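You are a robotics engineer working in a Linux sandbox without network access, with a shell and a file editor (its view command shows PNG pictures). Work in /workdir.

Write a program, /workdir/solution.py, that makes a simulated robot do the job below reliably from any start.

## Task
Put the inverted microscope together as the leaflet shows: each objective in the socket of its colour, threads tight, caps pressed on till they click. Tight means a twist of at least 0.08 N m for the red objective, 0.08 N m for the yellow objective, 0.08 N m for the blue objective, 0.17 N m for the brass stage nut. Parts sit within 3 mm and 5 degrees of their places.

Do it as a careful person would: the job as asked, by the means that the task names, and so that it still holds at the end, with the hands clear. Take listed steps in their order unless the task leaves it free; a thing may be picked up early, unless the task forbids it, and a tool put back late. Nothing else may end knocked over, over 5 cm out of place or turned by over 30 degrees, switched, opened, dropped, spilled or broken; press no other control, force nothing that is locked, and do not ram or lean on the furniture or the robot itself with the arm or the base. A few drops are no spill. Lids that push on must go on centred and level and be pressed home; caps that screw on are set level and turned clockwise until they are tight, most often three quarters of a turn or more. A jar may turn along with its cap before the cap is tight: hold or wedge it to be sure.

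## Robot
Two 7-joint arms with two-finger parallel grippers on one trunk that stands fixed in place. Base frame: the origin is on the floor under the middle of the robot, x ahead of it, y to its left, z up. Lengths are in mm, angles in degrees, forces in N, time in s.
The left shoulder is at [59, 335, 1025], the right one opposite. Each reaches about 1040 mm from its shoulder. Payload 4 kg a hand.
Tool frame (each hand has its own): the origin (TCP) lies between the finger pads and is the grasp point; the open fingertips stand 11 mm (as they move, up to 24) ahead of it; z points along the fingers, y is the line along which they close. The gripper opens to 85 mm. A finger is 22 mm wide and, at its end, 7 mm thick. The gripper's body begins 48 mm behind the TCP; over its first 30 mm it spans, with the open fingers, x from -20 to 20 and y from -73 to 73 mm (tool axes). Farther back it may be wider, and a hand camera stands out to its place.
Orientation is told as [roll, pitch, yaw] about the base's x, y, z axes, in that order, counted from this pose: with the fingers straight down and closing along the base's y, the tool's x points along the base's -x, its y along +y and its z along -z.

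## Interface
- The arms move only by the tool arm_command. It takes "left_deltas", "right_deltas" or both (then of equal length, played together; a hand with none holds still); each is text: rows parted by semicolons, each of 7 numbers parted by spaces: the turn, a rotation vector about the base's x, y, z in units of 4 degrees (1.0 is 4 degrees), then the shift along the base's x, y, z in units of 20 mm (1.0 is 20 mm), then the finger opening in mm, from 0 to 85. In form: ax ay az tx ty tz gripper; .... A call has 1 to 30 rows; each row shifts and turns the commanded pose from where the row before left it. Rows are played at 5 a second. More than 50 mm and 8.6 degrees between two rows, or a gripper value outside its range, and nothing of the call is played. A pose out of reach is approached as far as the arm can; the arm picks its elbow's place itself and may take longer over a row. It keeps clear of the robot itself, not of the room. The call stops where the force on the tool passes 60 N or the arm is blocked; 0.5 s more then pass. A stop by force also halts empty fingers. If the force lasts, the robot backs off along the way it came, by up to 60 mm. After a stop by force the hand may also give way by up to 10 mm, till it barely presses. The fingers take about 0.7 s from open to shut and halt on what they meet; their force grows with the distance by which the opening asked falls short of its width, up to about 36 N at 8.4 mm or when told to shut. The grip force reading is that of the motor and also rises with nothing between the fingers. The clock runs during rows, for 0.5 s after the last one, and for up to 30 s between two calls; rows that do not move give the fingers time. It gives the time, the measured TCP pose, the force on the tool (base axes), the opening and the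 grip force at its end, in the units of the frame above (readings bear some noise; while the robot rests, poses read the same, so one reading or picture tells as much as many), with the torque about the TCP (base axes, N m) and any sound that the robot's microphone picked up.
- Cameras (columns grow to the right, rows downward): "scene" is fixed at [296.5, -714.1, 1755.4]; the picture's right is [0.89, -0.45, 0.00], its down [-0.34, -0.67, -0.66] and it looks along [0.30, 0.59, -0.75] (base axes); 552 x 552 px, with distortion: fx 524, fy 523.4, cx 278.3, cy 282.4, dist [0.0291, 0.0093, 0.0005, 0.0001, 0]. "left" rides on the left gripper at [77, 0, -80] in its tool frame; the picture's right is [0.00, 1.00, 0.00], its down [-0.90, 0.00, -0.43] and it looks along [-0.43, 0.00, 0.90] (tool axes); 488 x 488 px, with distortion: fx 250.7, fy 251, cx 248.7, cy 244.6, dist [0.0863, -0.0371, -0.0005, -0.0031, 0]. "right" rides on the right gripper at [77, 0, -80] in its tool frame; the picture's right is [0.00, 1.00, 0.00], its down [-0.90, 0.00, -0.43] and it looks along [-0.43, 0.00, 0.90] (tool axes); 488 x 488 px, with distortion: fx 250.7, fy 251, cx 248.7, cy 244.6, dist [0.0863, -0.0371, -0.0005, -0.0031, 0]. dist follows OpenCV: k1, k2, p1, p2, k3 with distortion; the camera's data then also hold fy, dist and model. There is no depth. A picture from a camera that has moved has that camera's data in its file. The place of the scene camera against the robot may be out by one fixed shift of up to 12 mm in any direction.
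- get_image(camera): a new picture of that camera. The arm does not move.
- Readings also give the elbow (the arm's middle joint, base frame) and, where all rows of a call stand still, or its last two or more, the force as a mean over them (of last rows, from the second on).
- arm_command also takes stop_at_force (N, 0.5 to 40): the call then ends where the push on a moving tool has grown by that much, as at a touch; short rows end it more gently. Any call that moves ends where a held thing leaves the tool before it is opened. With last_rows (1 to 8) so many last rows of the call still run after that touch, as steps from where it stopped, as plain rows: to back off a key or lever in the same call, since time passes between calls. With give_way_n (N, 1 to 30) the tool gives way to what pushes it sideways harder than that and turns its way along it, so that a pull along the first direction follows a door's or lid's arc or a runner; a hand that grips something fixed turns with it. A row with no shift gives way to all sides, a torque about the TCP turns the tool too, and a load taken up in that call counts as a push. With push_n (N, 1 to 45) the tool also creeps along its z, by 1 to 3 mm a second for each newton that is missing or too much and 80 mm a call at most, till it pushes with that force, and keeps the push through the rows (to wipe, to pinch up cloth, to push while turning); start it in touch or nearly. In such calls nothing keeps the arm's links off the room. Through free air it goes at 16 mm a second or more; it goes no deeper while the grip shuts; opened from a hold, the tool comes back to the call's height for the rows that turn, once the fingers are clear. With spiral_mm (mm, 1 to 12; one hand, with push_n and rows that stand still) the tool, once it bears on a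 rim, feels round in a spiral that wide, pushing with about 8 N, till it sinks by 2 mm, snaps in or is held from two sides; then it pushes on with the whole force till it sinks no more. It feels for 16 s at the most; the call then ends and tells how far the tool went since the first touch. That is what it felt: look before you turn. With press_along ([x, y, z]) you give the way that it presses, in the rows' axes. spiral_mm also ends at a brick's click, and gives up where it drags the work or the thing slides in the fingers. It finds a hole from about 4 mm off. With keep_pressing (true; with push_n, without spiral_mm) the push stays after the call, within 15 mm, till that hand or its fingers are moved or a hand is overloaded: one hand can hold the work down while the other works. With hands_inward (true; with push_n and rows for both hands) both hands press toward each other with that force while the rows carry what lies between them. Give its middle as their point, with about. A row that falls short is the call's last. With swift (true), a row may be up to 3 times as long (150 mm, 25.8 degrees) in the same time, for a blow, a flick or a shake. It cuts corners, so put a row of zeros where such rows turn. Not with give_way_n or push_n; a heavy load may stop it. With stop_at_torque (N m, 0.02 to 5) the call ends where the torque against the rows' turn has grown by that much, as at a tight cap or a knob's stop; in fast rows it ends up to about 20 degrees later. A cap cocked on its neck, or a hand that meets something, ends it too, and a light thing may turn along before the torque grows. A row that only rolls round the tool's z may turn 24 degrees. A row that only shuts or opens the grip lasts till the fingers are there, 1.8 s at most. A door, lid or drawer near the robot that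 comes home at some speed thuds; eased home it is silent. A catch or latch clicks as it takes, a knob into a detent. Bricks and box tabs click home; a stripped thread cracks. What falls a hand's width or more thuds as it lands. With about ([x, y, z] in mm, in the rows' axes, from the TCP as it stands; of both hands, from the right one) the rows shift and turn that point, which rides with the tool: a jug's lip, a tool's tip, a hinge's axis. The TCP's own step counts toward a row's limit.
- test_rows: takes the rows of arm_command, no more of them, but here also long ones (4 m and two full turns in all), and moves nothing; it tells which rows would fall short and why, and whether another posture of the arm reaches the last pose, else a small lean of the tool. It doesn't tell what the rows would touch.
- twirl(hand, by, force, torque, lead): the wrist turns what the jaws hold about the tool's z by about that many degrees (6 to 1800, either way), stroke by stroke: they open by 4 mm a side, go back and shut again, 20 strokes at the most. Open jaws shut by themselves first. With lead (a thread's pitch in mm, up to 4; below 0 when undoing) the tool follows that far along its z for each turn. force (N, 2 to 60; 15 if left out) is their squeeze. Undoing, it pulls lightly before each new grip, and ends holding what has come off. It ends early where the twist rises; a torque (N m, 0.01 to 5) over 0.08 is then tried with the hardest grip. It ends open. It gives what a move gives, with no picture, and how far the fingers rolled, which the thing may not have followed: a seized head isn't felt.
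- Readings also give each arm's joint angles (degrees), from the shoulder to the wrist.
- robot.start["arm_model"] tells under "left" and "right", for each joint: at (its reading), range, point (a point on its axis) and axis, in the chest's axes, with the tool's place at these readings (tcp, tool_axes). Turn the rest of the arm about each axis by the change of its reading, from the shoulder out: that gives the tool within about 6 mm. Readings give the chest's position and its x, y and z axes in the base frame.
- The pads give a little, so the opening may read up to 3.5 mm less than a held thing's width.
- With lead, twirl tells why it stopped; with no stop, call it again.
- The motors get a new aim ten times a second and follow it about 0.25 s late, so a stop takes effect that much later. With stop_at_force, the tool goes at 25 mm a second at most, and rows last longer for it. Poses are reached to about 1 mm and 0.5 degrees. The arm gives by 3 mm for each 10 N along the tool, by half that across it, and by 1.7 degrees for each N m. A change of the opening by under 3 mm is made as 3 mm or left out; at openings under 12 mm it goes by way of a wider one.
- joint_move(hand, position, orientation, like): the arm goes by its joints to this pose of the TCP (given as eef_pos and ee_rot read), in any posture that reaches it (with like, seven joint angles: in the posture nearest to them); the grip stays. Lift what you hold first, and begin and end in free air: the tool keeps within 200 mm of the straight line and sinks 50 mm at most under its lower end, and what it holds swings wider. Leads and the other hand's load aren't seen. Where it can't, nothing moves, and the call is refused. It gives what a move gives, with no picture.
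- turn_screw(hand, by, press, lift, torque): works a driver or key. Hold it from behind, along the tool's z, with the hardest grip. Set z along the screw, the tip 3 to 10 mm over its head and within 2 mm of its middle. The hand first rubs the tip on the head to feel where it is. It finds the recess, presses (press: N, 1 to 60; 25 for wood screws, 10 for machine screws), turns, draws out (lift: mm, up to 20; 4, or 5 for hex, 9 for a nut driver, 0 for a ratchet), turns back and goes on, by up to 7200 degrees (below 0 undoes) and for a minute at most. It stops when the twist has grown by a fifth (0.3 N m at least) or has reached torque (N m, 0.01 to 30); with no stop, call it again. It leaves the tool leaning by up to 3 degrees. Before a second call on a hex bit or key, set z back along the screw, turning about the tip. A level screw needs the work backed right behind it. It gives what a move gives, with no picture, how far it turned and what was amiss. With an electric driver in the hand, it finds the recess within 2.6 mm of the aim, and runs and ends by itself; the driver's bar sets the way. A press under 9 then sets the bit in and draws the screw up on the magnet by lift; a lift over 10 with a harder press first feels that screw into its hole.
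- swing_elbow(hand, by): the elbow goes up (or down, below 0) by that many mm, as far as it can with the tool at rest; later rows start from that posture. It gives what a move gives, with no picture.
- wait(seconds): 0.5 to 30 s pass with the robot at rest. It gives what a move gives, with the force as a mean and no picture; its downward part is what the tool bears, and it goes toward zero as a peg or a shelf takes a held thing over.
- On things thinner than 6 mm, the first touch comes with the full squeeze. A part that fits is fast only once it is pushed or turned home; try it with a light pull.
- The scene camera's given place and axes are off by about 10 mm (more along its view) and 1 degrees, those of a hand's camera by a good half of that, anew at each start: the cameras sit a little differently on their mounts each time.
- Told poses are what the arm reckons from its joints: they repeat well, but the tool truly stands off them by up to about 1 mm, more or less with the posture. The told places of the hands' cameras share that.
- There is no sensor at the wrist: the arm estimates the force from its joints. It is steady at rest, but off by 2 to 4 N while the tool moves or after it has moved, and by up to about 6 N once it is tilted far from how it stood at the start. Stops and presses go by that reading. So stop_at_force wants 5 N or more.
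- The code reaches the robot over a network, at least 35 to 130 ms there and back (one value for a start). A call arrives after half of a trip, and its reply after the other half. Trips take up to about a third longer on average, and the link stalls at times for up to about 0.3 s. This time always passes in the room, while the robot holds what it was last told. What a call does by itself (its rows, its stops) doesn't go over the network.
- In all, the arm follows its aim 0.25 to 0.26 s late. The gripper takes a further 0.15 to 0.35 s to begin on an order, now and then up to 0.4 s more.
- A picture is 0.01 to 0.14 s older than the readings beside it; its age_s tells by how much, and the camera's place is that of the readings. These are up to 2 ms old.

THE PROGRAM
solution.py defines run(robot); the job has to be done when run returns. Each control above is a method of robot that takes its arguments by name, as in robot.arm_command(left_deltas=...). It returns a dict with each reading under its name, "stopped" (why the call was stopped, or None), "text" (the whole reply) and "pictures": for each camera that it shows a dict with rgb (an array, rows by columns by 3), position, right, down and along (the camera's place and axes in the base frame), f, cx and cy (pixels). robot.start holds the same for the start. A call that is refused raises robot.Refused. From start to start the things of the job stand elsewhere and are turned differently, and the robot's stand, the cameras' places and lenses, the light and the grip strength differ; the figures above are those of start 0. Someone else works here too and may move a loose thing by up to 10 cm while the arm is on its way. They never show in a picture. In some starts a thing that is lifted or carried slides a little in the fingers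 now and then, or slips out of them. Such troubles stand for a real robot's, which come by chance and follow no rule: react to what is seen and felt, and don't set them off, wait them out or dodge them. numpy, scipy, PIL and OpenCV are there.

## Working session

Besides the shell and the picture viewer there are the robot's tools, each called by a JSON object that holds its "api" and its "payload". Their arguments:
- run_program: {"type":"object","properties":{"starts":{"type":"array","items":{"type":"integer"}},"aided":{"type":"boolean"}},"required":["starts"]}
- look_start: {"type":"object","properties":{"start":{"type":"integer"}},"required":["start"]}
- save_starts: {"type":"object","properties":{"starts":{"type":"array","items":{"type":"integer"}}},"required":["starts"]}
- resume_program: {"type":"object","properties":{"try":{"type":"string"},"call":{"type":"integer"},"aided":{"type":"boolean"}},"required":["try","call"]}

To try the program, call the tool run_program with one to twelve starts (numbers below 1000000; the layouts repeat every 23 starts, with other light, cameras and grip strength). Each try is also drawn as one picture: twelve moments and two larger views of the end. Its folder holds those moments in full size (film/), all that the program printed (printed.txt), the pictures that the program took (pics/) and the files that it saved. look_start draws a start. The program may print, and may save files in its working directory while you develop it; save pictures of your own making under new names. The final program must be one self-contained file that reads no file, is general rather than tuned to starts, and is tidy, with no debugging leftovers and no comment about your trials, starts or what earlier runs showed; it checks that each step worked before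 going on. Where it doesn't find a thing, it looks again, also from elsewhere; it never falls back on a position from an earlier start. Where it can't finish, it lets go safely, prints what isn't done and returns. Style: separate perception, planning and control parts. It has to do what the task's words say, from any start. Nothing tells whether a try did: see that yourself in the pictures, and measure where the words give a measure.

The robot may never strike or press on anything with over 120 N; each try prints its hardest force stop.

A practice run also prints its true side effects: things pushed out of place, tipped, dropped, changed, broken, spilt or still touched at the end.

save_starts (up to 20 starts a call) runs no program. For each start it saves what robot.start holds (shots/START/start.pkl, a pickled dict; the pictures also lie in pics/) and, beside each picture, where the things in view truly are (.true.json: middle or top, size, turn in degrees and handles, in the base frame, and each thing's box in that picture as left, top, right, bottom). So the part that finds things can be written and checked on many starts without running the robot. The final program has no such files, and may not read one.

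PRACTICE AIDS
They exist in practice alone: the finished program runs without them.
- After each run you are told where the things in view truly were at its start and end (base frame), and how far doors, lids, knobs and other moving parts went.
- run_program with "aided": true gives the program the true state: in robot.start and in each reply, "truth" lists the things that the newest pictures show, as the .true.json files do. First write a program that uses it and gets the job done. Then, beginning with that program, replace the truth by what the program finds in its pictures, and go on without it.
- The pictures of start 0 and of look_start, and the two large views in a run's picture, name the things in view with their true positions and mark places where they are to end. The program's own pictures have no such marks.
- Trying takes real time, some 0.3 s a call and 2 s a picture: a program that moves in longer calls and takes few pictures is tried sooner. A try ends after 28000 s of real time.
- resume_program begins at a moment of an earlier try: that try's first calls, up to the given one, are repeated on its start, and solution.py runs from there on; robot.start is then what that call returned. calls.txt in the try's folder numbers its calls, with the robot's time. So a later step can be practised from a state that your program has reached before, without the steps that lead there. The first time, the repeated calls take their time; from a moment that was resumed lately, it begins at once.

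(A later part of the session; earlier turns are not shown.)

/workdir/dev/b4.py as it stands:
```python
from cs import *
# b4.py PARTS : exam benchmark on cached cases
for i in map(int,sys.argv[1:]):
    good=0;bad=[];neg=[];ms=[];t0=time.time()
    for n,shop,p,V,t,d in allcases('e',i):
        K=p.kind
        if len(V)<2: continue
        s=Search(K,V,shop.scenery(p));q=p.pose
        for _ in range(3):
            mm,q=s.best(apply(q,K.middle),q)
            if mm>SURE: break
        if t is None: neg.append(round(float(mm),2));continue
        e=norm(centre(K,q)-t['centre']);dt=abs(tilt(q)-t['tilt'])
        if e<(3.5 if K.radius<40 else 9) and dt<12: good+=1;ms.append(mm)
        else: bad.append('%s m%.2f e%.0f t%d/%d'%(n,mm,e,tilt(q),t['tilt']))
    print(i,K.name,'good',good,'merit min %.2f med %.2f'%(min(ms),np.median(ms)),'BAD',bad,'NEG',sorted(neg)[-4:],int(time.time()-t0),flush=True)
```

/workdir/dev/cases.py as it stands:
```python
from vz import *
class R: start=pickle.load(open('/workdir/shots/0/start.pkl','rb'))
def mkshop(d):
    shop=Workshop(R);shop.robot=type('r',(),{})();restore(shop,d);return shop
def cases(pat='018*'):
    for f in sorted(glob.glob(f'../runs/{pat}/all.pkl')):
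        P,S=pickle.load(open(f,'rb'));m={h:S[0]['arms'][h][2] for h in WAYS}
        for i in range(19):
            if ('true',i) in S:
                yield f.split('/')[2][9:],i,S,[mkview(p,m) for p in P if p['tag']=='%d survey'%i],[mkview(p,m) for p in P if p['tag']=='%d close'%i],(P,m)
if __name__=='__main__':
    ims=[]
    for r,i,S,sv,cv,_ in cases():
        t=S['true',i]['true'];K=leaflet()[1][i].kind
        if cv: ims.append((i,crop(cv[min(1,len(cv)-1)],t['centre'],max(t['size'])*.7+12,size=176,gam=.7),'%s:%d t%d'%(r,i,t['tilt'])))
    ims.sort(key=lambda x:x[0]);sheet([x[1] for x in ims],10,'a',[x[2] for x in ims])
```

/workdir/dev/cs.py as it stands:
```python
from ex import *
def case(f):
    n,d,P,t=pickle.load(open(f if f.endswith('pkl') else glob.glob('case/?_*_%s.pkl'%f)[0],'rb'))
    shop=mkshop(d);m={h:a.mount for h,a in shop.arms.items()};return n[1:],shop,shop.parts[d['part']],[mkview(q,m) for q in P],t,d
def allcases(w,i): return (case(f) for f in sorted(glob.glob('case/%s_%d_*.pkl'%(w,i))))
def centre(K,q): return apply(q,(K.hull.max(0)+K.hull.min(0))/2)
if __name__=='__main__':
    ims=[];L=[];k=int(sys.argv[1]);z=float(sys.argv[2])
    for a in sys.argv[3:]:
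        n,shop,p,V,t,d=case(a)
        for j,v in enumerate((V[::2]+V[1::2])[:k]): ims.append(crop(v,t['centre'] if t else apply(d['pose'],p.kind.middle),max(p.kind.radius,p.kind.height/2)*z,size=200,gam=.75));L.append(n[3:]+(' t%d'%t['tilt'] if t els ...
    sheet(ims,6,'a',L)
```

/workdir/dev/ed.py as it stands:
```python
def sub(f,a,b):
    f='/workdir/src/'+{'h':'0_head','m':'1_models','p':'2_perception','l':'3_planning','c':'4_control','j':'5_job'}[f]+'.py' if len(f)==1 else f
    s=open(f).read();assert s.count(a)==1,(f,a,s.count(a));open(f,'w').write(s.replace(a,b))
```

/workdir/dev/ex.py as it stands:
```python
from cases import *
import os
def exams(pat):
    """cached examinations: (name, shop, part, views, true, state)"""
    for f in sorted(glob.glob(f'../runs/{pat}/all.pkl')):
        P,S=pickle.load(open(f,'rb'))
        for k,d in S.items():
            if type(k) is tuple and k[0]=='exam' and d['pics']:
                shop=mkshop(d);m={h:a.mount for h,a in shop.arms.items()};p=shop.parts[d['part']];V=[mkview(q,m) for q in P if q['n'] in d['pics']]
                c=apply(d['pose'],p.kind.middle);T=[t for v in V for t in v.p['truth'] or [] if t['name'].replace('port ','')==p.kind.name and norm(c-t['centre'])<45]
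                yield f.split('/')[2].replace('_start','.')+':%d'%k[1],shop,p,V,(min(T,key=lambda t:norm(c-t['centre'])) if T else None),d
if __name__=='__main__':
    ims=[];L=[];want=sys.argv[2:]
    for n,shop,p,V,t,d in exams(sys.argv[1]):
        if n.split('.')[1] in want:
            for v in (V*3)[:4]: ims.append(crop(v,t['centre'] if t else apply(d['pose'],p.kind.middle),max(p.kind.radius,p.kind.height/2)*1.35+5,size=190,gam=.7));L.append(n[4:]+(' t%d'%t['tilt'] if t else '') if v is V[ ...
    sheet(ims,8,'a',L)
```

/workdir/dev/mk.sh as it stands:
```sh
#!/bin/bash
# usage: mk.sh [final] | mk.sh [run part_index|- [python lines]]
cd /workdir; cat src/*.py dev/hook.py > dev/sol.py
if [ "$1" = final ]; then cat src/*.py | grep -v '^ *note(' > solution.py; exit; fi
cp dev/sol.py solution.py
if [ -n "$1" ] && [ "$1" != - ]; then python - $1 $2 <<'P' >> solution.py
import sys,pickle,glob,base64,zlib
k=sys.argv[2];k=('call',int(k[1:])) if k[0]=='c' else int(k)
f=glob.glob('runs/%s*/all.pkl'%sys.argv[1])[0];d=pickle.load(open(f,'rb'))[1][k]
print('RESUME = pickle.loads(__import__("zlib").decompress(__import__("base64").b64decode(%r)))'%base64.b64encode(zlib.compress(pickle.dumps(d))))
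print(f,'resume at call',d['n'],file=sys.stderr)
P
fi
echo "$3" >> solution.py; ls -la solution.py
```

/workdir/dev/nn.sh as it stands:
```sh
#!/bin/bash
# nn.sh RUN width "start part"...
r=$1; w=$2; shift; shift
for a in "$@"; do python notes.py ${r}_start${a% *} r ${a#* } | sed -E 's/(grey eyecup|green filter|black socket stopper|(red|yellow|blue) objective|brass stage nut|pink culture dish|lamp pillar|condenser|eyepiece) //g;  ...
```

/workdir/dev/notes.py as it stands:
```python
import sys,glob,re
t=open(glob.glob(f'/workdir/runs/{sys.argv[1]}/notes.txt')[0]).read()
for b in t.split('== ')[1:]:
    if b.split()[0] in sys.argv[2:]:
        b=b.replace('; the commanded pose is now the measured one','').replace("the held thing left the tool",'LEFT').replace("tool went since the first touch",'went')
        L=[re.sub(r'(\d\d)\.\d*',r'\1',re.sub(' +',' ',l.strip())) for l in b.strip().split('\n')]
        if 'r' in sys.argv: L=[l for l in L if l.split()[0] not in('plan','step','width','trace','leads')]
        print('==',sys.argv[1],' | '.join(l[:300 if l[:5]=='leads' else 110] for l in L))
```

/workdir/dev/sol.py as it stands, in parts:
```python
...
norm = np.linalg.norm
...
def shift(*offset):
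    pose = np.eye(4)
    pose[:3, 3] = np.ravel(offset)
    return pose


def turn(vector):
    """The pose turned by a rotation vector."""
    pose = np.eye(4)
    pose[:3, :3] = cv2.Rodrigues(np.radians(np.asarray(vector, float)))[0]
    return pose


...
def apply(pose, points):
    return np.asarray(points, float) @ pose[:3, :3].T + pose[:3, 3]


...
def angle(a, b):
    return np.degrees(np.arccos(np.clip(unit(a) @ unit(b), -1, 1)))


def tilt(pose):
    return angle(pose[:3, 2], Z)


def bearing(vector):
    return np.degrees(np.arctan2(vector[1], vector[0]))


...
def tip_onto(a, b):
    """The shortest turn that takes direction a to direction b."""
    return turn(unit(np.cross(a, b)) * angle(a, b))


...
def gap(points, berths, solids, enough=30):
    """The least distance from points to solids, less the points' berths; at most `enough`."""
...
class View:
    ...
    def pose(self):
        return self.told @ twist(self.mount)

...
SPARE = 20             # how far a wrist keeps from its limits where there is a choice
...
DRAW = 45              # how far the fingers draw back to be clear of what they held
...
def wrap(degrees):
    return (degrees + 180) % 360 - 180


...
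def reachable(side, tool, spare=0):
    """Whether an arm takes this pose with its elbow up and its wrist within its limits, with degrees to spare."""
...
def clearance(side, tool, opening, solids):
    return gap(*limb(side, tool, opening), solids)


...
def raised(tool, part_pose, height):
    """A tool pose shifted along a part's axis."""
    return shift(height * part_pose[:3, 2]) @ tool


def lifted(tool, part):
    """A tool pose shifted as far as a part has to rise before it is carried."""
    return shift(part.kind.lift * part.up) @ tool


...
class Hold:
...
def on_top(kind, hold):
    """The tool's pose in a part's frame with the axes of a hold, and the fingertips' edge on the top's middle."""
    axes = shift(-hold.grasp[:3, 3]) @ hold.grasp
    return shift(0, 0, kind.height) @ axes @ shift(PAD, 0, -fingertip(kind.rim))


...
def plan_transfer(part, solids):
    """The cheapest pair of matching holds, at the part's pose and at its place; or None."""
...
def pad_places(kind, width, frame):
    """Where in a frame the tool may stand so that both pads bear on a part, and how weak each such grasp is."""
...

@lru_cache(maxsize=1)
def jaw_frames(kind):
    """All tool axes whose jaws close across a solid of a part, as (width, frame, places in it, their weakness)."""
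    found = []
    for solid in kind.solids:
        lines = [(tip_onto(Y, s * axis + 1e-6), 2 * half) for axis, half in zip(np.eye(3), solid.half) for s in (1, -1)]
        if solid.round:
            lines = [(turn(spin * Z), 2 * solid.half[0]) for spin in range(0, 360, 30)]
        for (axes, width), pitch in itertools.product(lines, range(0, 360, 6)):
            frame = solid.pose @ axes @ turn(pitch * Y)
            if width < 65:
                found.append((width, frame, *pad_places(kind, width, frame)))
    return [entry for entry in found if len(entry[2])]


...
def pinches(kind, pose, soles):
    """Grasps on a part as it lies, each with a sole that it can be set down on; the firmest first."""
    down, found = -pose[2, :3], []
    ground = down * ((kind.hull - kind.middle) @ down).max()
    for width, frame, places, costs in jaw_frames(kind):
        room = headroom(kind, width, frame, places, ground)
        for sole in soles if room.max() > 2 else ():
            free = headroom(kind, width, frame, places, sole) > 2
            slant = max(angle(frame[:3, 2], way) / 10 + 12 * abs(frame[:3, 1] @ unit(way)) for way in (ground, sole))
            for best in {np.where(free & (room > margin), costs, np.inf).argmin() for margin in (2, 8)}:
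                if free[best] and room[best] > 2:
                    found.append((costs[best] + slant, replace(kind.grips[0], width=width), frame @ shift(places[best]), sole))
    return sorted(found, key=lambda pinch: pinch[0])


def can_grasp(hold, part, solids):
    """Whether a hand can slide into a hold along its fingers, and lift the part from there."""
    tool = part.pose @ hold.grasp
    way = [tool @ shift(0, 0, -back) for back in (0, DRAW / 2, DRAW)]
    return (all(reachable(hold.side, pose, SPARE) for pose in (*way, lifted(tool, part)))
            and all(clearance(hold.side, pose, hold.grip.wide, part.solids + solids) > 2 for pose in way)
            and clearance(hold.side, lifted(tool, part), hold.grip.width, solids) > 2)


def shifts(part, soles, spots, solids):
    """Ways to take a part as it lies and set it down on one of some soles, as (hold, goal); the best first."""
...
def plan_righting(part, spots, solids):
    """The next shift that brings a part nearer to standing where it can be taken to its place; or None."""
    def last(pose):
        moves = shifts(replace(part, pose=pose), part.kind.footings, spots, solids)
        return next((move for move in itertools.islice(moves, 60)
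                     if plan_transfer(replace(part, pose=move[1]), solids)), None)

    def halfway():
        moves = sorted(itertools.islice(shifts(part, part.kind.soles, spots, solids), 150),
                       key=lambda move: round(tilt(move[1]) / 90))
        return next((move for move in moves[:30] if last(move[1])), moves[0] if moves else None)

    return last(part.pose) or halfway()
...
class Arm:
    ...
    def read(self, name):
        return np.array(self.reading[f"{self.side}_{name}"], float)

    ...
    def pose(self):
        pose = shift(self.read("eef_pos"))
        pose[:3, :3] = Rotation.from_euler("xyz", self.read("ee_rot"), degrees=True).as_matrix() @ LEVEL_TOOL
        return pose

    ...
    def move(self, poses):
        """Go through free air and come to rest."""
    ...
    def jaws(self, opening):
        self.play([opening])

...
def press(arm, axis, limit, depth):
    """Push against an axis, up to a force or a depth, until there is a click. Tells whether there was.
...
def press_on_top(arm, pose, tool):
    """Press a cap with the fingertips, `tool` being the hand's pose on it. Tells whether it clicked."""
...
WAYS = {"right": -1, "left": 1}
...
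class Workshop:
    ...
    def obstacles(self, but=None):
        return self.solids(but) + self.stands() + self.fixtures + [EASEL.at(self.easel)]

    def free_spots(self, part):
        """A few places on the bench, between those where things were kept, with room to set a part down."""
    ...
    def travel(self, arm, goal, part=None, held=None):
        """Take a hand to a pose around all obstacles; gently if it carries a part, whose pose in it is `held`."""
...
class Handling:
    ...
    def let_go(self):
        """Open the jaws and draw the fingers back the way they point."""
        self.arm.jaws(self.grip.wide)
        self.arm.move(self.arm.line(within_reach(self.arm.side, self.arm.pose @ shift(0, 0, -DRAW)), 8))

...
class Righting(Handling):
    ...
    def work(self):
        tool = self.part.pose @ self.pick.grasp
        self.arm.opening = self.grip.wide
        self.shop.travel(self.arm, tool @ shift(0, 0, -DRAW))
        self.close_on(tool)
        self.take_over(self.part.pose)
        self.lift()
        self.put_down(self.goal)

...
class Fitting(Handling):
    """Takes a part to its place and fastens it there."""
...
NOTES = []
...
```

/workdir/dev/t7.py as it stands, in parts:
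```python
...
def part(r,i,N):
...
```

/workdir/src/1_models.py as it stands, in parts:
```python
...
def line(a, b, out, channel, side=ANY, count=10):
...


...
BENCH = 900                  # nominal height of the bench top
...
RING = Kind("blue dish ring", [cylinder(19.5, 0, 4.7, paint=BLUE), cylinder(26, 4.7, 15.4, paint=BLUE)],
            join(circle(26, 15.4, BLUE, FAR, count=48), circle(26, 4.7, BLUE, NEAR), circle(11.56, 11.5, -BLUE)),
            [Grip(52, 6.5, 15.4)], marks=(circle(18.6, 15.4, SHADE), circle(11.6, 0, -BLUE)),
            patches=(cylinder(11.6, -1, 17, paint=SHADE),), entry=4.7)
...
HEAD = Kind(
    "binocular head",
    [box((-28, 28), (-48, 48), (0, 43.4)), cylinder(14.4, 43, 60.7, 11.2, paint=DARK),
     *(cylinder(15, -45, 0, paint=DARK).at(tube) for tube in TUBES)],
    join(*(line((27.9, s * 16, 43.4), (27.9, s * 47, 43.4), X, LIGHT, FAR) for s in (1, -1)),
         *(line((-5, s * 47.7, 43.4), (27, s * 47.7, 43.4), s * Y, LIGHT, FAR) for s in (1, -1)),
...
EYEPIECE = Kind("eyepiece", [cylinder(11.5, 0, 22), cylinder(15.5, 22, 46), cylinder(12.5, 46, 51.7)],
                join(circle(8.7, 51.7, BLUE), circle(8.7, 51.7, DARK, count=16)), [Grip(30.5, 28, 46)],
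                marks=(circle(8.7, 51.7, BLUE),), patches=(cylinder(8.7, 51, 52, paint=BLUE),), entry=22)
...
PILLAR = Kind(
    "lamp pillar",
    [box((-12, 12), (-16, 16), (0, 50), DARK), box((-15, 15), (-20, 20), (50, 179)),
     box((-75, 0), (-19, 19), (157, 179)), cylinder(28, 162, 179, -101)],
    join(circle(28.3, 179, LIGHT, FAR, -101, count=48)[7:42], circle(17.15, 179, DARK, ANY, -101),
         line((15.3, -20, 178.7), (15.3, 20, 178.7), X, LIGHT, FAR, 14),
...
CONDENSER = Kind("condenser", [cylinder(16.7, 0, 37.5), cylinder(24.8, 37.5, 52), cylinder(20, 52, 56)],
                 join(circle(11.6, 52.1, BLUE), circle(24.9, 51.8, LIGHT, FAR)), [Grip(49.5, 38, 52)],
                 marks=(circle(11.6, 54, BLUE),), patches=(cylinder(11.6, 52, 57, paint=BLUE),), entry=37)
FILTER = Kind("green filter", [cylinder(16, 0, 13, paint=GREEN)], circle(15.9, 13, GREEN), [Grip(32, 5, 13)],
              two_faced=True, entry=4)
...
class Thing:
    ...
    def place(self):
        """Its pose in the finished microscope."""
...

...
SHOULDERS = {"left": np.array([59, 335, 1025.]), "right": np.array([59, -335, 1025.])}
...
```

```bash
cd /workdir/dev; tr -d '\0' < o1.txt | cut -c1-400; pgrep -a python
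```

```text
0 black socket stopper good 10 merit min 0.41 med 0.64 BAD ['24.23:82 m0.56 e5 t0/0'] NEG [0.44, 0.46, 0.48, 0.49] 233
022_start28 ['pink culture dish 0.98', 'blue dish ring 0.86'] ['red cap err 99.0', 'grey eyecup err 97.4', 'lamp house err 99.0']
```

```bash
cd /workdir/dev; ./nn.sh 024 150 "25 6" "38 6" "38 5" | cut -c1-1800; ls case | grep -E 'e_(5|6)_24'| tr '\n' ' '
```

```text
== 024_start25 6 call 716 t 1991 | close look 1.0 [475 631 900] [-0.4 1.4] | ex 5 0.5 [463 610 912] 90 T 90 err [0.2 0.1 -0.6] #763 | ex 5 0.6 [463 60
== 024_start38 6 call 779 t 2053 | close look 1.0 [592 378 900] [0.1 -0.6] | ex 5 0.6 [599 366 912] 90 T 90 err [0.5 -0.3 -0.6] #826 | ex 5 0.6 [599 3
== 024_start38 5 call 498 t 1314 | close look 1.0 [654 398 900] [-0.0 -0.3] | found 1.0 [629 350 900] | ex 5 0.8 [628 350 916] 180 T 180 err [0.3 -0.2
e_5_24.23:600.pkl e_5_24.23:611.pkl e_5_24.23:622.pkl e_5_24.23:633.pkl e_5_24.23:653.pkl e_5_24.23:672.pkl e_5_24.25:616.pkl e_5_24.25:634.pkl e_5_24.25:653.pkl e_5_24.35:756.pkl e_5_24.35:776.pkl e_5_24.35:796.pkl e_5_24.37:588.pkl e_5_24.37:608.pkl e_5_24.37:629.pkl e_5_24.37:647.pkl e_5_24.38:536.pkl e_5_24.38:572.pkl e_5_24.38:590.pkl e_5_24.38:608.pkl e_5_24.38:644.pkl e_5_24.38:664.pkl e_5_24.38:684.pkl e_6_24.23:785.pkl e_6_24.23:805.pkl e_6_24.23:825.pkl e_6_24.23:860.pkl e_6_24.23:895.pkl e_6_24.25:763.pkl e_6_24.25:801.pkl e_6_24.25:840.pkl e_6_24.35:912.pkl e_6_24.35:930.pkl e_6_24.35:948.pkl e_6_24.37:759.pkl e_6_24.37:778.pkl e_6_24.37:798.pkl e_6_24.38:826.pkl e_6_24.38:864.pkl e_6_24.38:902.pkl 
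```

```bash
cd /workdir/dev && cat > r3.py <<'E'
from cs import *
for a in sys.argv[1:]:
    n,shop,p,V,t,d=case(a);p.pose=d['pose'];K=p.kind;S=shop.obstacles(p)
    m=apply(p.pose,K.middle);side=min(WAYS,key=lambda s:norm(m-SHOULDERS[s]))
    print(n,m,'axis',p.pose[:3,2],'dist',norm((m-SHOULDERS[side])[:2]),'axis vs outward',wrap(bearing(p.pose[:3,2])-bearing(m-SHOULDERS[side])),'gap',gap(apply(p.pose,K.hull),0,[s for s in S if s.pose[2,3]>BENCH],99))
    for soles in (K.footings,K.soles):
        P=pinches(K,p.pose,soles);cnt=np.zeros(3,int)
        for cost,grip,option,sole in P:
            tool=p.pose@option;way=[tool@shift(0,0,-b) for b in (0,DRAW/2,DRAW)]
            r=all(reachable(side,q,SPARE) for q in (*way,lifted(tool,p)));c=all(clearance(side,q,grip.wide,p.solids+S)>2 for q in way) if r else 0
            cnt+=[1,r,bool(r and c)]
        print(' ',len(soles),cnt)
    t0=time.time();mv=plan_righting(p,shop.free_spots(p),S);print(mv and (mv[1][:3,3],tilt(mv[1]),mv[0].cost),time.time()-t0, [s.round() for s in shop.free_spots(p)])
E
python r3.py 24.25:763 24.38:826 24.38:536 24.38:572 24.38:590
```

```text
24.25:763 [462.06 601.08 912.42] axis [-0.15 -0.99 -0.  ] dist 482.96620639525025 axis vs outward -132.21319690750764 gap 4.690992179103638
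  1 [10  5  0]
  6 [145  86   0]
None 0.750556230545044 [array([535., 557., 900.]), array([476., 630., 900.]), array([540., 634., 900.]), array([657., 579., 900.]), array([593., 575., 900.])]
24.38:826 [605.15 359.93 912.42] axis [ 0.66 -0.75 -0.  ] dist 546.7186453075082 axis vs outward -51.38667804675663 gap 2.6844131261140047
  1 [10  2  0]
  6 [145  83   0]
None 0.6539676189422607 [array([655., 399., 900.]), array([666., 324., 900.]), array([592., 379., 900.]), array([585., 109., 900.]), array([649., 251., 900.])]
24.38:536 [628.27 350.76 906.96] axis [-0. -0. -1.] dist 569.4903370567395 axis vs outward -176.31444340385764 gap 1.2740576687181875
  1 [0 0 0]
  6 [321 177   6]
(array([655.01, 399.04, 916.  ]), np.float64(179.99990176778576), np.float64(21.303623990817876)) 2.5745689868927 [array([655., 399., 900.]), array([666., 324., 900.]), array([585., 109., 900.]), array([649., 251., 900.]), array([722., 281., 900.])]
24.38:572 [649.57 389.92 906.96] axis [ 0.  0. -1.] dist 593.1190155789287 axis vs outward 9.946147443599216 gap 33.15419442597755
  1 [0 0 0]
  6 [321 165 162]
(array([655.01, 399.04, 916.  ]), np.float64(179.99990176778576), np.float64(18.287829596297847)) 3.9996509552001953 [array([655., 399., 900.]), array([666., 324., 900.]), array([585., 109., 900.]), array([722., 281., 900.]), array([649., 251., 900.])]
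24.38:590 [655.77 398.41 906.96] axis [ 0. -0. -1.] dist 600.1295508679344 axis vs outward -10.382080344816586 gap 41.28001952816865
  1 [0 0 0]
  6 [321 165 162]
(array([655.01, 399.04, 916.  ]), np.float64(179.99990176778576), np.float64(18.287830710247484)) 3.8278188705444336 [array([655., 399., 900.]), array([666., 324., 900.]), array([585., 109., 900.]), array([722., 281., 900.]), array([649., 251., 900.])]
```

```bash
cd /workdir/dev && PYTHONPATH=. python - <<'E'
from ed import *
sub('l','''@lru_cache(maxsize=1)
def jaw_frames(kind):
    """All tool axes whose jaws close across a solid of a part, as (width, frame, places in it, their weakness)."""
    found = []
    for solid in kind.solids:
        lines = [(tip_onto(Y, s * axis + 1e-6), 2 * half) for axis, half in zip(np.eye(3), solid.half) for s in (1, -1)]
        if solid.round:
            lines = [(turn(spin * Z), 2 * solid.half[0]) for spin in range(0, 360, 30)]
        for (axes, width), pitch in itertools.product(lines, range(0, 360, 6)):
            frame = solid.pose @ axes @ turn(pitch * Y)
            if width < 65:
                found.append((width, frame, *pad_places(kind, width, frame)))
    return [entry for entry in found if len(entry[2])]
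''','''def jaw_lines(kind):
    """The lines along which jaws may close on a part, each as a width and a frame whose y axis it is."""
    for solid in kind.solids:
        if solid.round:
            yield from ((2 * solid.half[0], solid.pose @ turn(spin * Z)) for spin in range(0, 360, 30))
        else:
            for (axis, half), way in itertools.product(zip(np.eye(3), solid.half), (1, -1)):
                yield 2 * half, solid.pose @ tip_onto(Y, way * axis + 1e-6)
    if not kind.symmetry:
        yield from ((kind.height, shift(0, 0, kind.height / 2) @ turn(way * 90 * X)) for way in (1, -1))


@lru_cache(maxsize=1)
def jaw_frames(kind):
    """All tool axes whose jaws close on a part, as (width, frame, places in it, their weakness)."""
    frames = [(width, frame @ turn(pitch * Y))
              for width, frame in jaw_lines(kind) if width < 65 for pitch in range(0, 360, 6)]
    found = [(width, frame, *pad_places(kind, width, frame)) for width, frame in frames]
    return [entry for entry in found if len(entry[2])]
''')
sub('l','''        moves = sorted(itertools.islice(shifts(part, part.kind.soles, spots, solids), 150),
                       key=lambda move: round(tilt(move[1]) / 90))
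        return next((move for move in moves[:30] if last(move[1])), moves[0] if moves else None)
''','''        soles = sorted(part.kind.soles, key=lambda sole: abs(angle(sole, -Z) - 85))
        moves = [move for sole in soles for move in itertools.islice(shifts(part, [sole], spots, solids), 10)]
        return next((move for move in moves if last(move[1])), moves[0] if moves else None)
''')
sub('l','''all(clearance(hold.side, pose, hold.grip.wide, part.solids + solids) > 2 for pose in way)''','''all(clearance(hold.side, pose, hold.grip.loose, part.solids + solids) > 1.5 for pose in way)''')
sub('j','''        self.arm.opening = self.grip.wide
        self.shop.travel(self.arm, tool @ shift(0, 0, -DRAW))''','''        self.arm.opening = self.grip.loose
        self.shop.travel(self.arm, tool @ shift(0, 0, -DRAW))''')
sub('j','''        self.arm.jaws(self.grip.wide)
        self.arm.move(''','''        self.arm.jaws(self.grip.loose)
        self.arm.move(''')
E
./mk.sh; python r3.py 24.25:763 24.38:826 24.38:536 24.38:572 24.38:590 | cut -c1-150; tr -d '\0' < o1.txt | cut -c1-600; cat r1.py
```

```text
-rw-r--r-- 1 agent agent 107124 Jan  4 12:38 solution.py
24.25:763 [462.06 601.08 912.42] axis [-0.15 -0.99 -0.  ] dist 482.96620639525025 axis vs outward -132.21319690750764 gap 4.690992179103638
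  1 [10  5  0]
  6 [229 124  31]
(array([525.68, 557.73, 912.42]), np.float64(90.0), np.float64(5.718143367609218)) 3.9560232162475586 [array([535., 557., 900.]), array([476., 630., 9
24.38:826 [605.15 359.93 912.42] axis [ 0.66 -0.75 -0.  ] dist 546.7186453075082 axis vs outward -51.38667804675663 gap 2.6844131261140047
  1 [10  2  0]
  6 [229 116   0]
(array([662.31, 404.37, 912.42]), np.float64(90.0), np.float64(21.5904125272327)) 4.606454372406006 [array([655., 399., 900.]), array([666., 324., 900
24.38:536 [628.27 350.76 906.96] axis [-0. -0. -1.] dist 569.4903370567395 axis vs outward -176.31444340385764 gap 1.2740576687181875
  1 [0 0 0]
  6 [321 177   6]
(array([655.01, 399.04, 916.  ]), np.float64(179.99990176778576), np.float64(21.303623990817876)) 2.542391538619995 [array([655., 399., 900.]), array(
24.38:572 [649.57 389.92 906.96] axis [ 0.  0. -1.] dist 593.1190155789287 axis vs outward 9.946147443599216 gap 33.15419442597755
  1 [0 0 0]
  6 [321 165 162]
(array([655.01, 399.04, 916.  ]), np.float64(179.99990176778576), np.float64(18.287829596297847)) 4.28968620300293 [array([655., 399., 900.]), array([
24.38:590 [655.77 398.41 906.96] axis [ 0. -0. -1.] dist 600.1295508679344 axis vs outward -10.382080344816586 gap 41.28001952816865
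  1 [0 0 0]
  6 [321 165 162]
(array([655.01, 399.04, 916.  ]), np.float64(179.99990176778576), np.float64(18.287830710247484)) 4.269088506698608 [array([655., 399., 900.]), array(
0 black socket stopper good 10 merit min 0.41 med 0.64 BAD ['24.23:82 m0.56 e5 t0/0'] NEG [0.44, 0.46, 0.48, 0.49] 233
022_start28 ['pink culture dish 0.98', 'blue dish ring 0.86'] ['red cap err 99.0', 'grey eyecup err 97.4', 'lamp house err 99.0']
from cases import *
rng=np.random.default_rng(int(sys.argv[1]))
F=sorted(glob.glob('../runs/01[67]*/all.pkl'))
for i in map(int,sys.argv[2:]):
    f=F[rng.integers(len(F))];P,S=pickle.load(open(f,'rb'));del P;d=S[0];d.setdefault('homes',[x[0] for x in d['things'][1:]]);shop=mkshop(d)
    for p in shop.parts[:i]: p.pose=p.place;p.done=True
    p=shop.parts[i];K=p.kind;sol=shop.obstacles(p)
    for want in (90,180):
        sole=min(K.soles,key=lambda s:abs(angle(s,-Z)-want)+rng.uniform(0,25))
        for k in range(200):
            p.pose=shift(*(p.home[:2,3]+rng.normal(0,30+k/2,2)),900)@turn(rng.uniform(0,360)*Z)@K.resting(sole)
            if gap(apply(p.pose,K.skin[0]),0*K.skin[2],sol)>1: break
        o=[];t=time.time();t0=tilt(p.pose)
        for k in range(4):
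            m=plan_righting(p,shop.free_spots(p),sol)
            if not m: o.append('NONE');break
            h,g=m;ln=lambda T:round(90-angle(T[:3,0],Z))
            o.append('%s w%d c%.0f %d>%d t%d'%(h.side[0],h.grip.width,h.cost,ln(p.pose@h.grasp),ln(g@h.grasp),round(tilt(g))));p.pose=g
            if tilt(g)<1 or K is PILLAR and plan_transfer(p,sol): break
        print(f[17:-8],i,K.name[-9:],round(t0),' | '.join(o),'%.0fs'%(time.time()-t),flush=True)
```

```bash
cd /workdir/dev && cat > r4.py <<'E'
from cs import *
for a in sys.argv[1:]:
    n,shop,p,V,t,d=case(a);p.pose=d['pose'];K=p.kind;S=shop.obstacles(p);sp=shop.free_spots(p)
    for sole in K.soles:
        P=pinches(K,p.pose,[sole]);M=list(itertools.islice(shifts(p,[sole],sp,S),30))
        def last(pose):
            mv=list(itertools.islice(shifts(replace(p,pose=pose),K.footings,sp,S),60));return len(mv),sum(bool(plan_transfer(replace(p,pose=m[1]),S)) for m in mv)
        print(sole,round(angle(sole,-Z)),len(P),len(M),[last(m[1]) for m in M[:10]])
    print(plan_transfer(replace(p,pose=p.home),S) is None, [ (i,q.done) for i,q in enumerate(shop.parts[:7])], p.place[:3,3],[q.pose is not None and q.pose[:3,3] for q in shop.parts[:7]])
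E
python r4.py 24.38:572
```

```text
[12.42  0.    0.  ] 90 3 0 []
[-12.42   0.     0.  ] 90 3 0 []
[ 8.02  0.   -8.97] 42 0 0 []
[-8.02  0.   -8.97] 42 0 0 []
[ 0.    0.   -9.04] 0 0 0 []
[0.   0.   6.96] 180 315 5 [(0, 0), (0, 0), (0, 0), (0, 0), (0, 0)]
False [(0, True), (1, True), (2, True), (3, True), (4, True), (5, False), (6, False)] [ 680.97 -107.35 1035.77] [array([629.9 , -25.93, 972.55]), array([668.79,  -0.23, 972.55]), array([694.9 , -39.29, 972.56]), array([656.16, -65.28, 972.56]), array([ 695.63,  -39.22, 1028.07]), array([649.57, 389.92, 916.  ]), array([592.54, 378.63, 900.05])]
```

```bash
cd /workdir/dev && PYTHONPATH=. python - <<'E'
from ed import *
sub('l','''    down, found = -pose[2, :3], []
    ground = down * ((kind.hull - kind.middle) @ down).max()
''','''    down, found = -pose[2, :3], []
    ground = down * ((kind.hull - kind.middle) @ down).max()
    spins = [turn(spin * Z) for spin in range(0, 360, 360 if kind.symmetry or abs(down[2]) < 0.99 else 30)]
''')
sub('l','''                    found.append((costs[best] + slant, replace(kind.grips[0], width=width), frame @ shift(places[best]), sole))
''','''                    grip, tool = replace(kind.grips[0], width=width), frame @ shift(places[best])
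                    found += [(costs[best] + slant, grip, spin @ tool, apply(spin, sole)) for spin in spins]
''')
E
./mk.sh; python r4.py 24.38:572 | head -3; python r3.py 24.38:536 24.38:572 | cut -c1-150;  tr -d '\0' < o1.txt | cut -c1-600; ls case | grep -c '^e_1_'
```

```text
-rw-r--r-- 1 agent agent 107311 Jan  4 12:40 solution.py
[12.42  0.    0.  ] 90 36 12 [(5, 5), (5, 5), (1, 1), (1, 1), (5, 5), (5, 5), (1, 1), (1, 1), (0, 0), (0, 0)]
[-12.42   0.     0.  ] 90 36 12 [(5, 5), (5, 5), (1, 1), (1, 1), (5, 5), (5, 5), (1, 1), (1, 1), (0, 0), (0, 0)]
[ 8.02  0.   -8.97] 42 0 0 []
24.38:536 [628.27 350.76 906.96] axis [-0. -0. -1.] dist 569.4903370567395 axis vs outward -176.31444340385764 gap 1.2740576687181875
  1 [0 0 0]
  6 [3852 2141   73]
(array([654.05, 408.02, 912.42]), np.float64(90.00000000000001), np.float64(44.025123005774645)) 20.91305422782898 [array([655., 399., 900.]), array([
24.38:572 [649.57 389.92 906.96] axis [ 0.  0. -1.] dist 593.1190155789287 axis vs outward 9.946147443599216 gap 33.15419442597755
  1 [0 0 0]
  6 [3852 2029 1993]
(array([654.05, 408.02, 912.42]), np.float64(90.00000000000001), np.float64(42.56378737643087)) 46.881402254104614 [array([655., 399., 900.]), array([
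0 black socket stopper good 10 merit min 0.41 med 0.64 BAD ['24.23:82 m0.56 e5 t0/0'] NEG [0.44, 0.46, 0.48, 0.49] 233
022_start28 ['pink culture dish 0.98', 'blue dish ring 0.86'] ['red cap err 99.0', 'grey eyecup err 97.4', 'lamp house err 99.0']
34
```

```bash
cd /workdir/dev && PYTHONPATH=. python - <<'E'
from ed import *
sub('l','''        moves = [move for sole in soles for move in itertools.islice(shifts(part, [sole], spots, solids), 10)]
        return next((move for move in moves if last(move[1])), moves[0] if moves else None)

    return last(part.pose) or halfway()
''','''        return (move for sole in soles for move in itertools.islice(shifts(part, [sole], spots, solids), 10))

    return last(part.pose) or next((move for move in halfway() if last(move[1])), None) or next(halfway(), None)
''')
sub('l','''apply(spin, sole)) for spin in spins]''','''apply(spin, sole))
                              for spin in (spins if norm(sole[:2]) > 1 else spins[:1])]''')
E
./mk.sh; python r3.py 24.38:572 | cut -c1-150; strings o1.txt | cut -c1-700; pgrep -a python; ./nn.sh 024 3000 "23 15" "37 15" "25 15" | sed 's/ | /|/g' | cut -c1-1500
```

```text
-rw-r--r-- 1 agent agent 107360 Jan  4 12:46 solution.py
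24.38:572 [649.57 389.92 906.96] axis [ 0.  0. -1.] dist 593.1190155789287 axis vs outward 9.946147443599216 gap 33.15419442597755
  1 [0 0 0]
  6 [387 187 184]
(array([654.05, 408.02, 912.42]), np.float64(90.00000000000001), np.float64(42.56378737643087)) 3.730494499206543 [array([655., 399., 900.]), array([6
== 024_start23 15 call 2140 t 6139|close look 0.8 [792 -193 904] [0.1 0.0]|gone [662 -303 900]|found 1.0 [627 -315 900]|ex 5 0.5 [628 -316 898] 2.0 T 0 err [2. 0.2 -1.1] #2185|ex 5 0.7 [747 -221 920] 90 T 90 err [1.4 0.9 -0.1] #2196|righting right 24 13 0.0 -0.0 [644 -197 920] 90|! 2200 {'stopped in row 7 (right hand)': 'LEFT'}|back out the right arm was stopped: stopped in row 7 (right hand): LEFT|ex 5 0.6 [752 -221 920] 90 T 90 err [1. 0.2 -0.1] #2239|righting right 24 13 0.0 -0.0 [644 -197 920] 90|put down [-0.4 -0.8 49]|! 2247 {'the right went': [2.1, -0.7, -42], 'stopped in row 2 (right hand)': 'it sank and bears again, or is h|ex 5 0.6 [643 -196 920] 90 T 90 err [0.8 1.4 -0.1] #2259|righting left 22 13 -26 60 [858 477 915] 90|back out the left arm fell short of its aim|ex 5 0.2 [253 -150 920] 90 T 90 err [-177 33 -0.1] #2303|ex 5 0.6 [643 -197 920] 90 T 90 err [1. 1.4 -0.1] #2314|righting left 22 13 -26 60 [858 477 915] 90|back out the left arm fell short of its aim|FAILED|TRUTH [-86 -205 25] tilt 90 yaw 54 err [0.9 1.3 -0.1]
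== 024_start37 15 call 1418 t 3847|close look 0.9 [638 -548 904] [0.3 0.6]|gone [436 -587 900]|found 1.0 [394 -590 900]|ex 5 0.7 [394 -589 900] 0.0 T 0 err [-0.5 0.1 0.] #1465|ex 5 0.7 [654 -632 920] 90 T 90 err [-1.6 -0. -0.1] #1476|righting right 22 12 32 -54 [145 -442 915] 90|! 1484 {'the right upper arm leant on something, up to 16 N': ''}|put down [0.3 1.1 2.5]|ex 5 0.7 [145 -440 915] 90 T 90 err [-1.2 0.1 -0.1] #1497|close look 0.6 [145 -440 917] [0. 0.]|back out the fingers met something on their way to it|gone [394 -588 900]|found 1.0 [398 -604 900]|ex 5 0.7 [398 -603 900] 0.0 T 0 err [-1.1 0. 0.] #1540|ex 5 0.6 [205 -433 915] 90 T 90 err [-1.3 0.2 -0.1] #1551|close look 0.6 [205 -433 917] [-0.0 -0.1]|back out the fingers met something on their way to it|gone [397 -607 900]|found 0.9 [396 -627 900]|ex 5 0.7 [396 -627 900] 0.0 T 0 err [-0.6 0.6 -0.] #1594|ex 5 0.6 [295 -517 923] 89 T 90 err [-1.6 0.2 -1.] #1605|righting right 22 13 1.3 -60 [185 -464 915] 90|sidestep [8. 0. 2.]|put down [-0.3 -0.6 0.6]|FAILED|TRUTH [-11 -364 51] tilt 90 yaw -110 err [-89 137 20]
== 024_start25 15 call 1484 t 3728|close look 0.9 [790 50 904] [1.0 0.6]|gone [739 -63 900]|found 1.0 [759 -92 900]|ex 5 0.7 [760 -91 900] 0.0 T 0 err [-0.9 0.1 0.] #1533|ex 5 0.6 [765 18 970] 106 T 107 err [-1. -1.1 -0.3] #1544|righting left 22 13 24 -60 [651 -165 915] 90|put down [0.3 -0.0 1.0]|ex 5 0.6 [651 -165 915] 90 T 90 err [-1.1 -0.4 -0.1] #1592|close look 0.6 [651 -164 915] [0.4 0.5]|back out the fingers met something on their way to it|! 1601 {'stopped in row 16 (left hand)': 'LEFT'}|FAILEDbash: strings: command not found
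```

```bash
cd /workdir/dev && sleep 240; tr -d '\0' < o1.txt | cut -c1-900; top -b -n1 | head -12
```

```text
0 black socket stopper good 10 merit min 0.41 med 0.64 BAD ['24.23:82 m0.56 e5 t0/0'] NEG [0.44, 0.46, 0.48, 0.49] 233
1 red objective good 21 merit min 0.49 med 0.63 BAD [] NEG [0.28, 0.28, 0.38, 0.38] 981
022_start28 ['pink culture dish 0.98', 'blue dish ring 0.86'] ['red cap err 99.0', 'grey eyecup err 97.4', 'lamp house err 99.0']
top - 12:50:47 up 15:56,  0 users,  load average: 1.18, 1.66, 2.00
Tasks: 80 total, 2 running, 78 sleep, 0 d-sleep, 0 stopped, 0 zombie
%Cpu(s): 47.7 us,  4.5 sy,  0.0 ni, 43.2 id,  0.0 wa,  0.0 hi,  0.0 si,  4.5 st 
MiB Mem :   3984.7 total,   3239.9 free,    557.2 used,    427.0 buff/cache     
MiB Swap:      0.0 total,      0.0 free,      0.0 used.   3427.6 avail Mem 

  PID USER      PR  NI    VIRT    RES    SHR S  %CPU  %MEM     TIME+ COMMAND
30182 agent     20   0  632248 241404  57356 R  92.8   5.9  23:23.34 python3.13
    1 root      10 -10   66492  14308   9956 S   0.0   0.4   4:45.47 process_a+
    2 root      20   0       0      0      0 S   0.0   0.0   0:00.02 kthreadd
    3 root      20   0       0      0      0 S   0.0   0.0   0:00.00 pool_work+
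    4 root       0 -20       0      0      0 I   0.0   0.0   0:00.00 kworker/R+
```

```bash
cd /workdir/dev && pkill -f b4.py; cat > snap.py <<'E'
SNAP = np.random.default_rng().random() < 0.3
_work = Fitting.work
def _w(self):
    _work(self)
    arm, kind, pose = self.arm, self.kind, self.part.pose
    if SNAP and kind in (RING, HEAD, EYEPIECE, PILLAR, CONDENSER, FILTER):
        print('SNAPTEST', kind.name[-6:], press(arm, pose[:3, 2], 0.9 * arm.read("finger_force"), 4), NOTES[-1])
        if kind in (EYEPIECE, CONDENSER, FILTER, RING):
            arm.jaws(self.grip.loose); arm.move(arm.line(raised(arm.pose, pose, kind.height - self.grip.low + 8), 8))
            k = replace(kind, rim={RING: 38, CONDENSER: 28, FILTER: 22, EYEPIECE: 16}[kind]); arm.jaws(k.rim)
            print('   top', press_on_top(arm, pose, on_top(k, self.place)), NOTES[-1])
Fitting.work = _w
E
./mk.sh - - "$(cat snap.py)"
```

```text
-rw-r--r-- 1 agent agent 108091 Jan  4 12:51 solution.py
```

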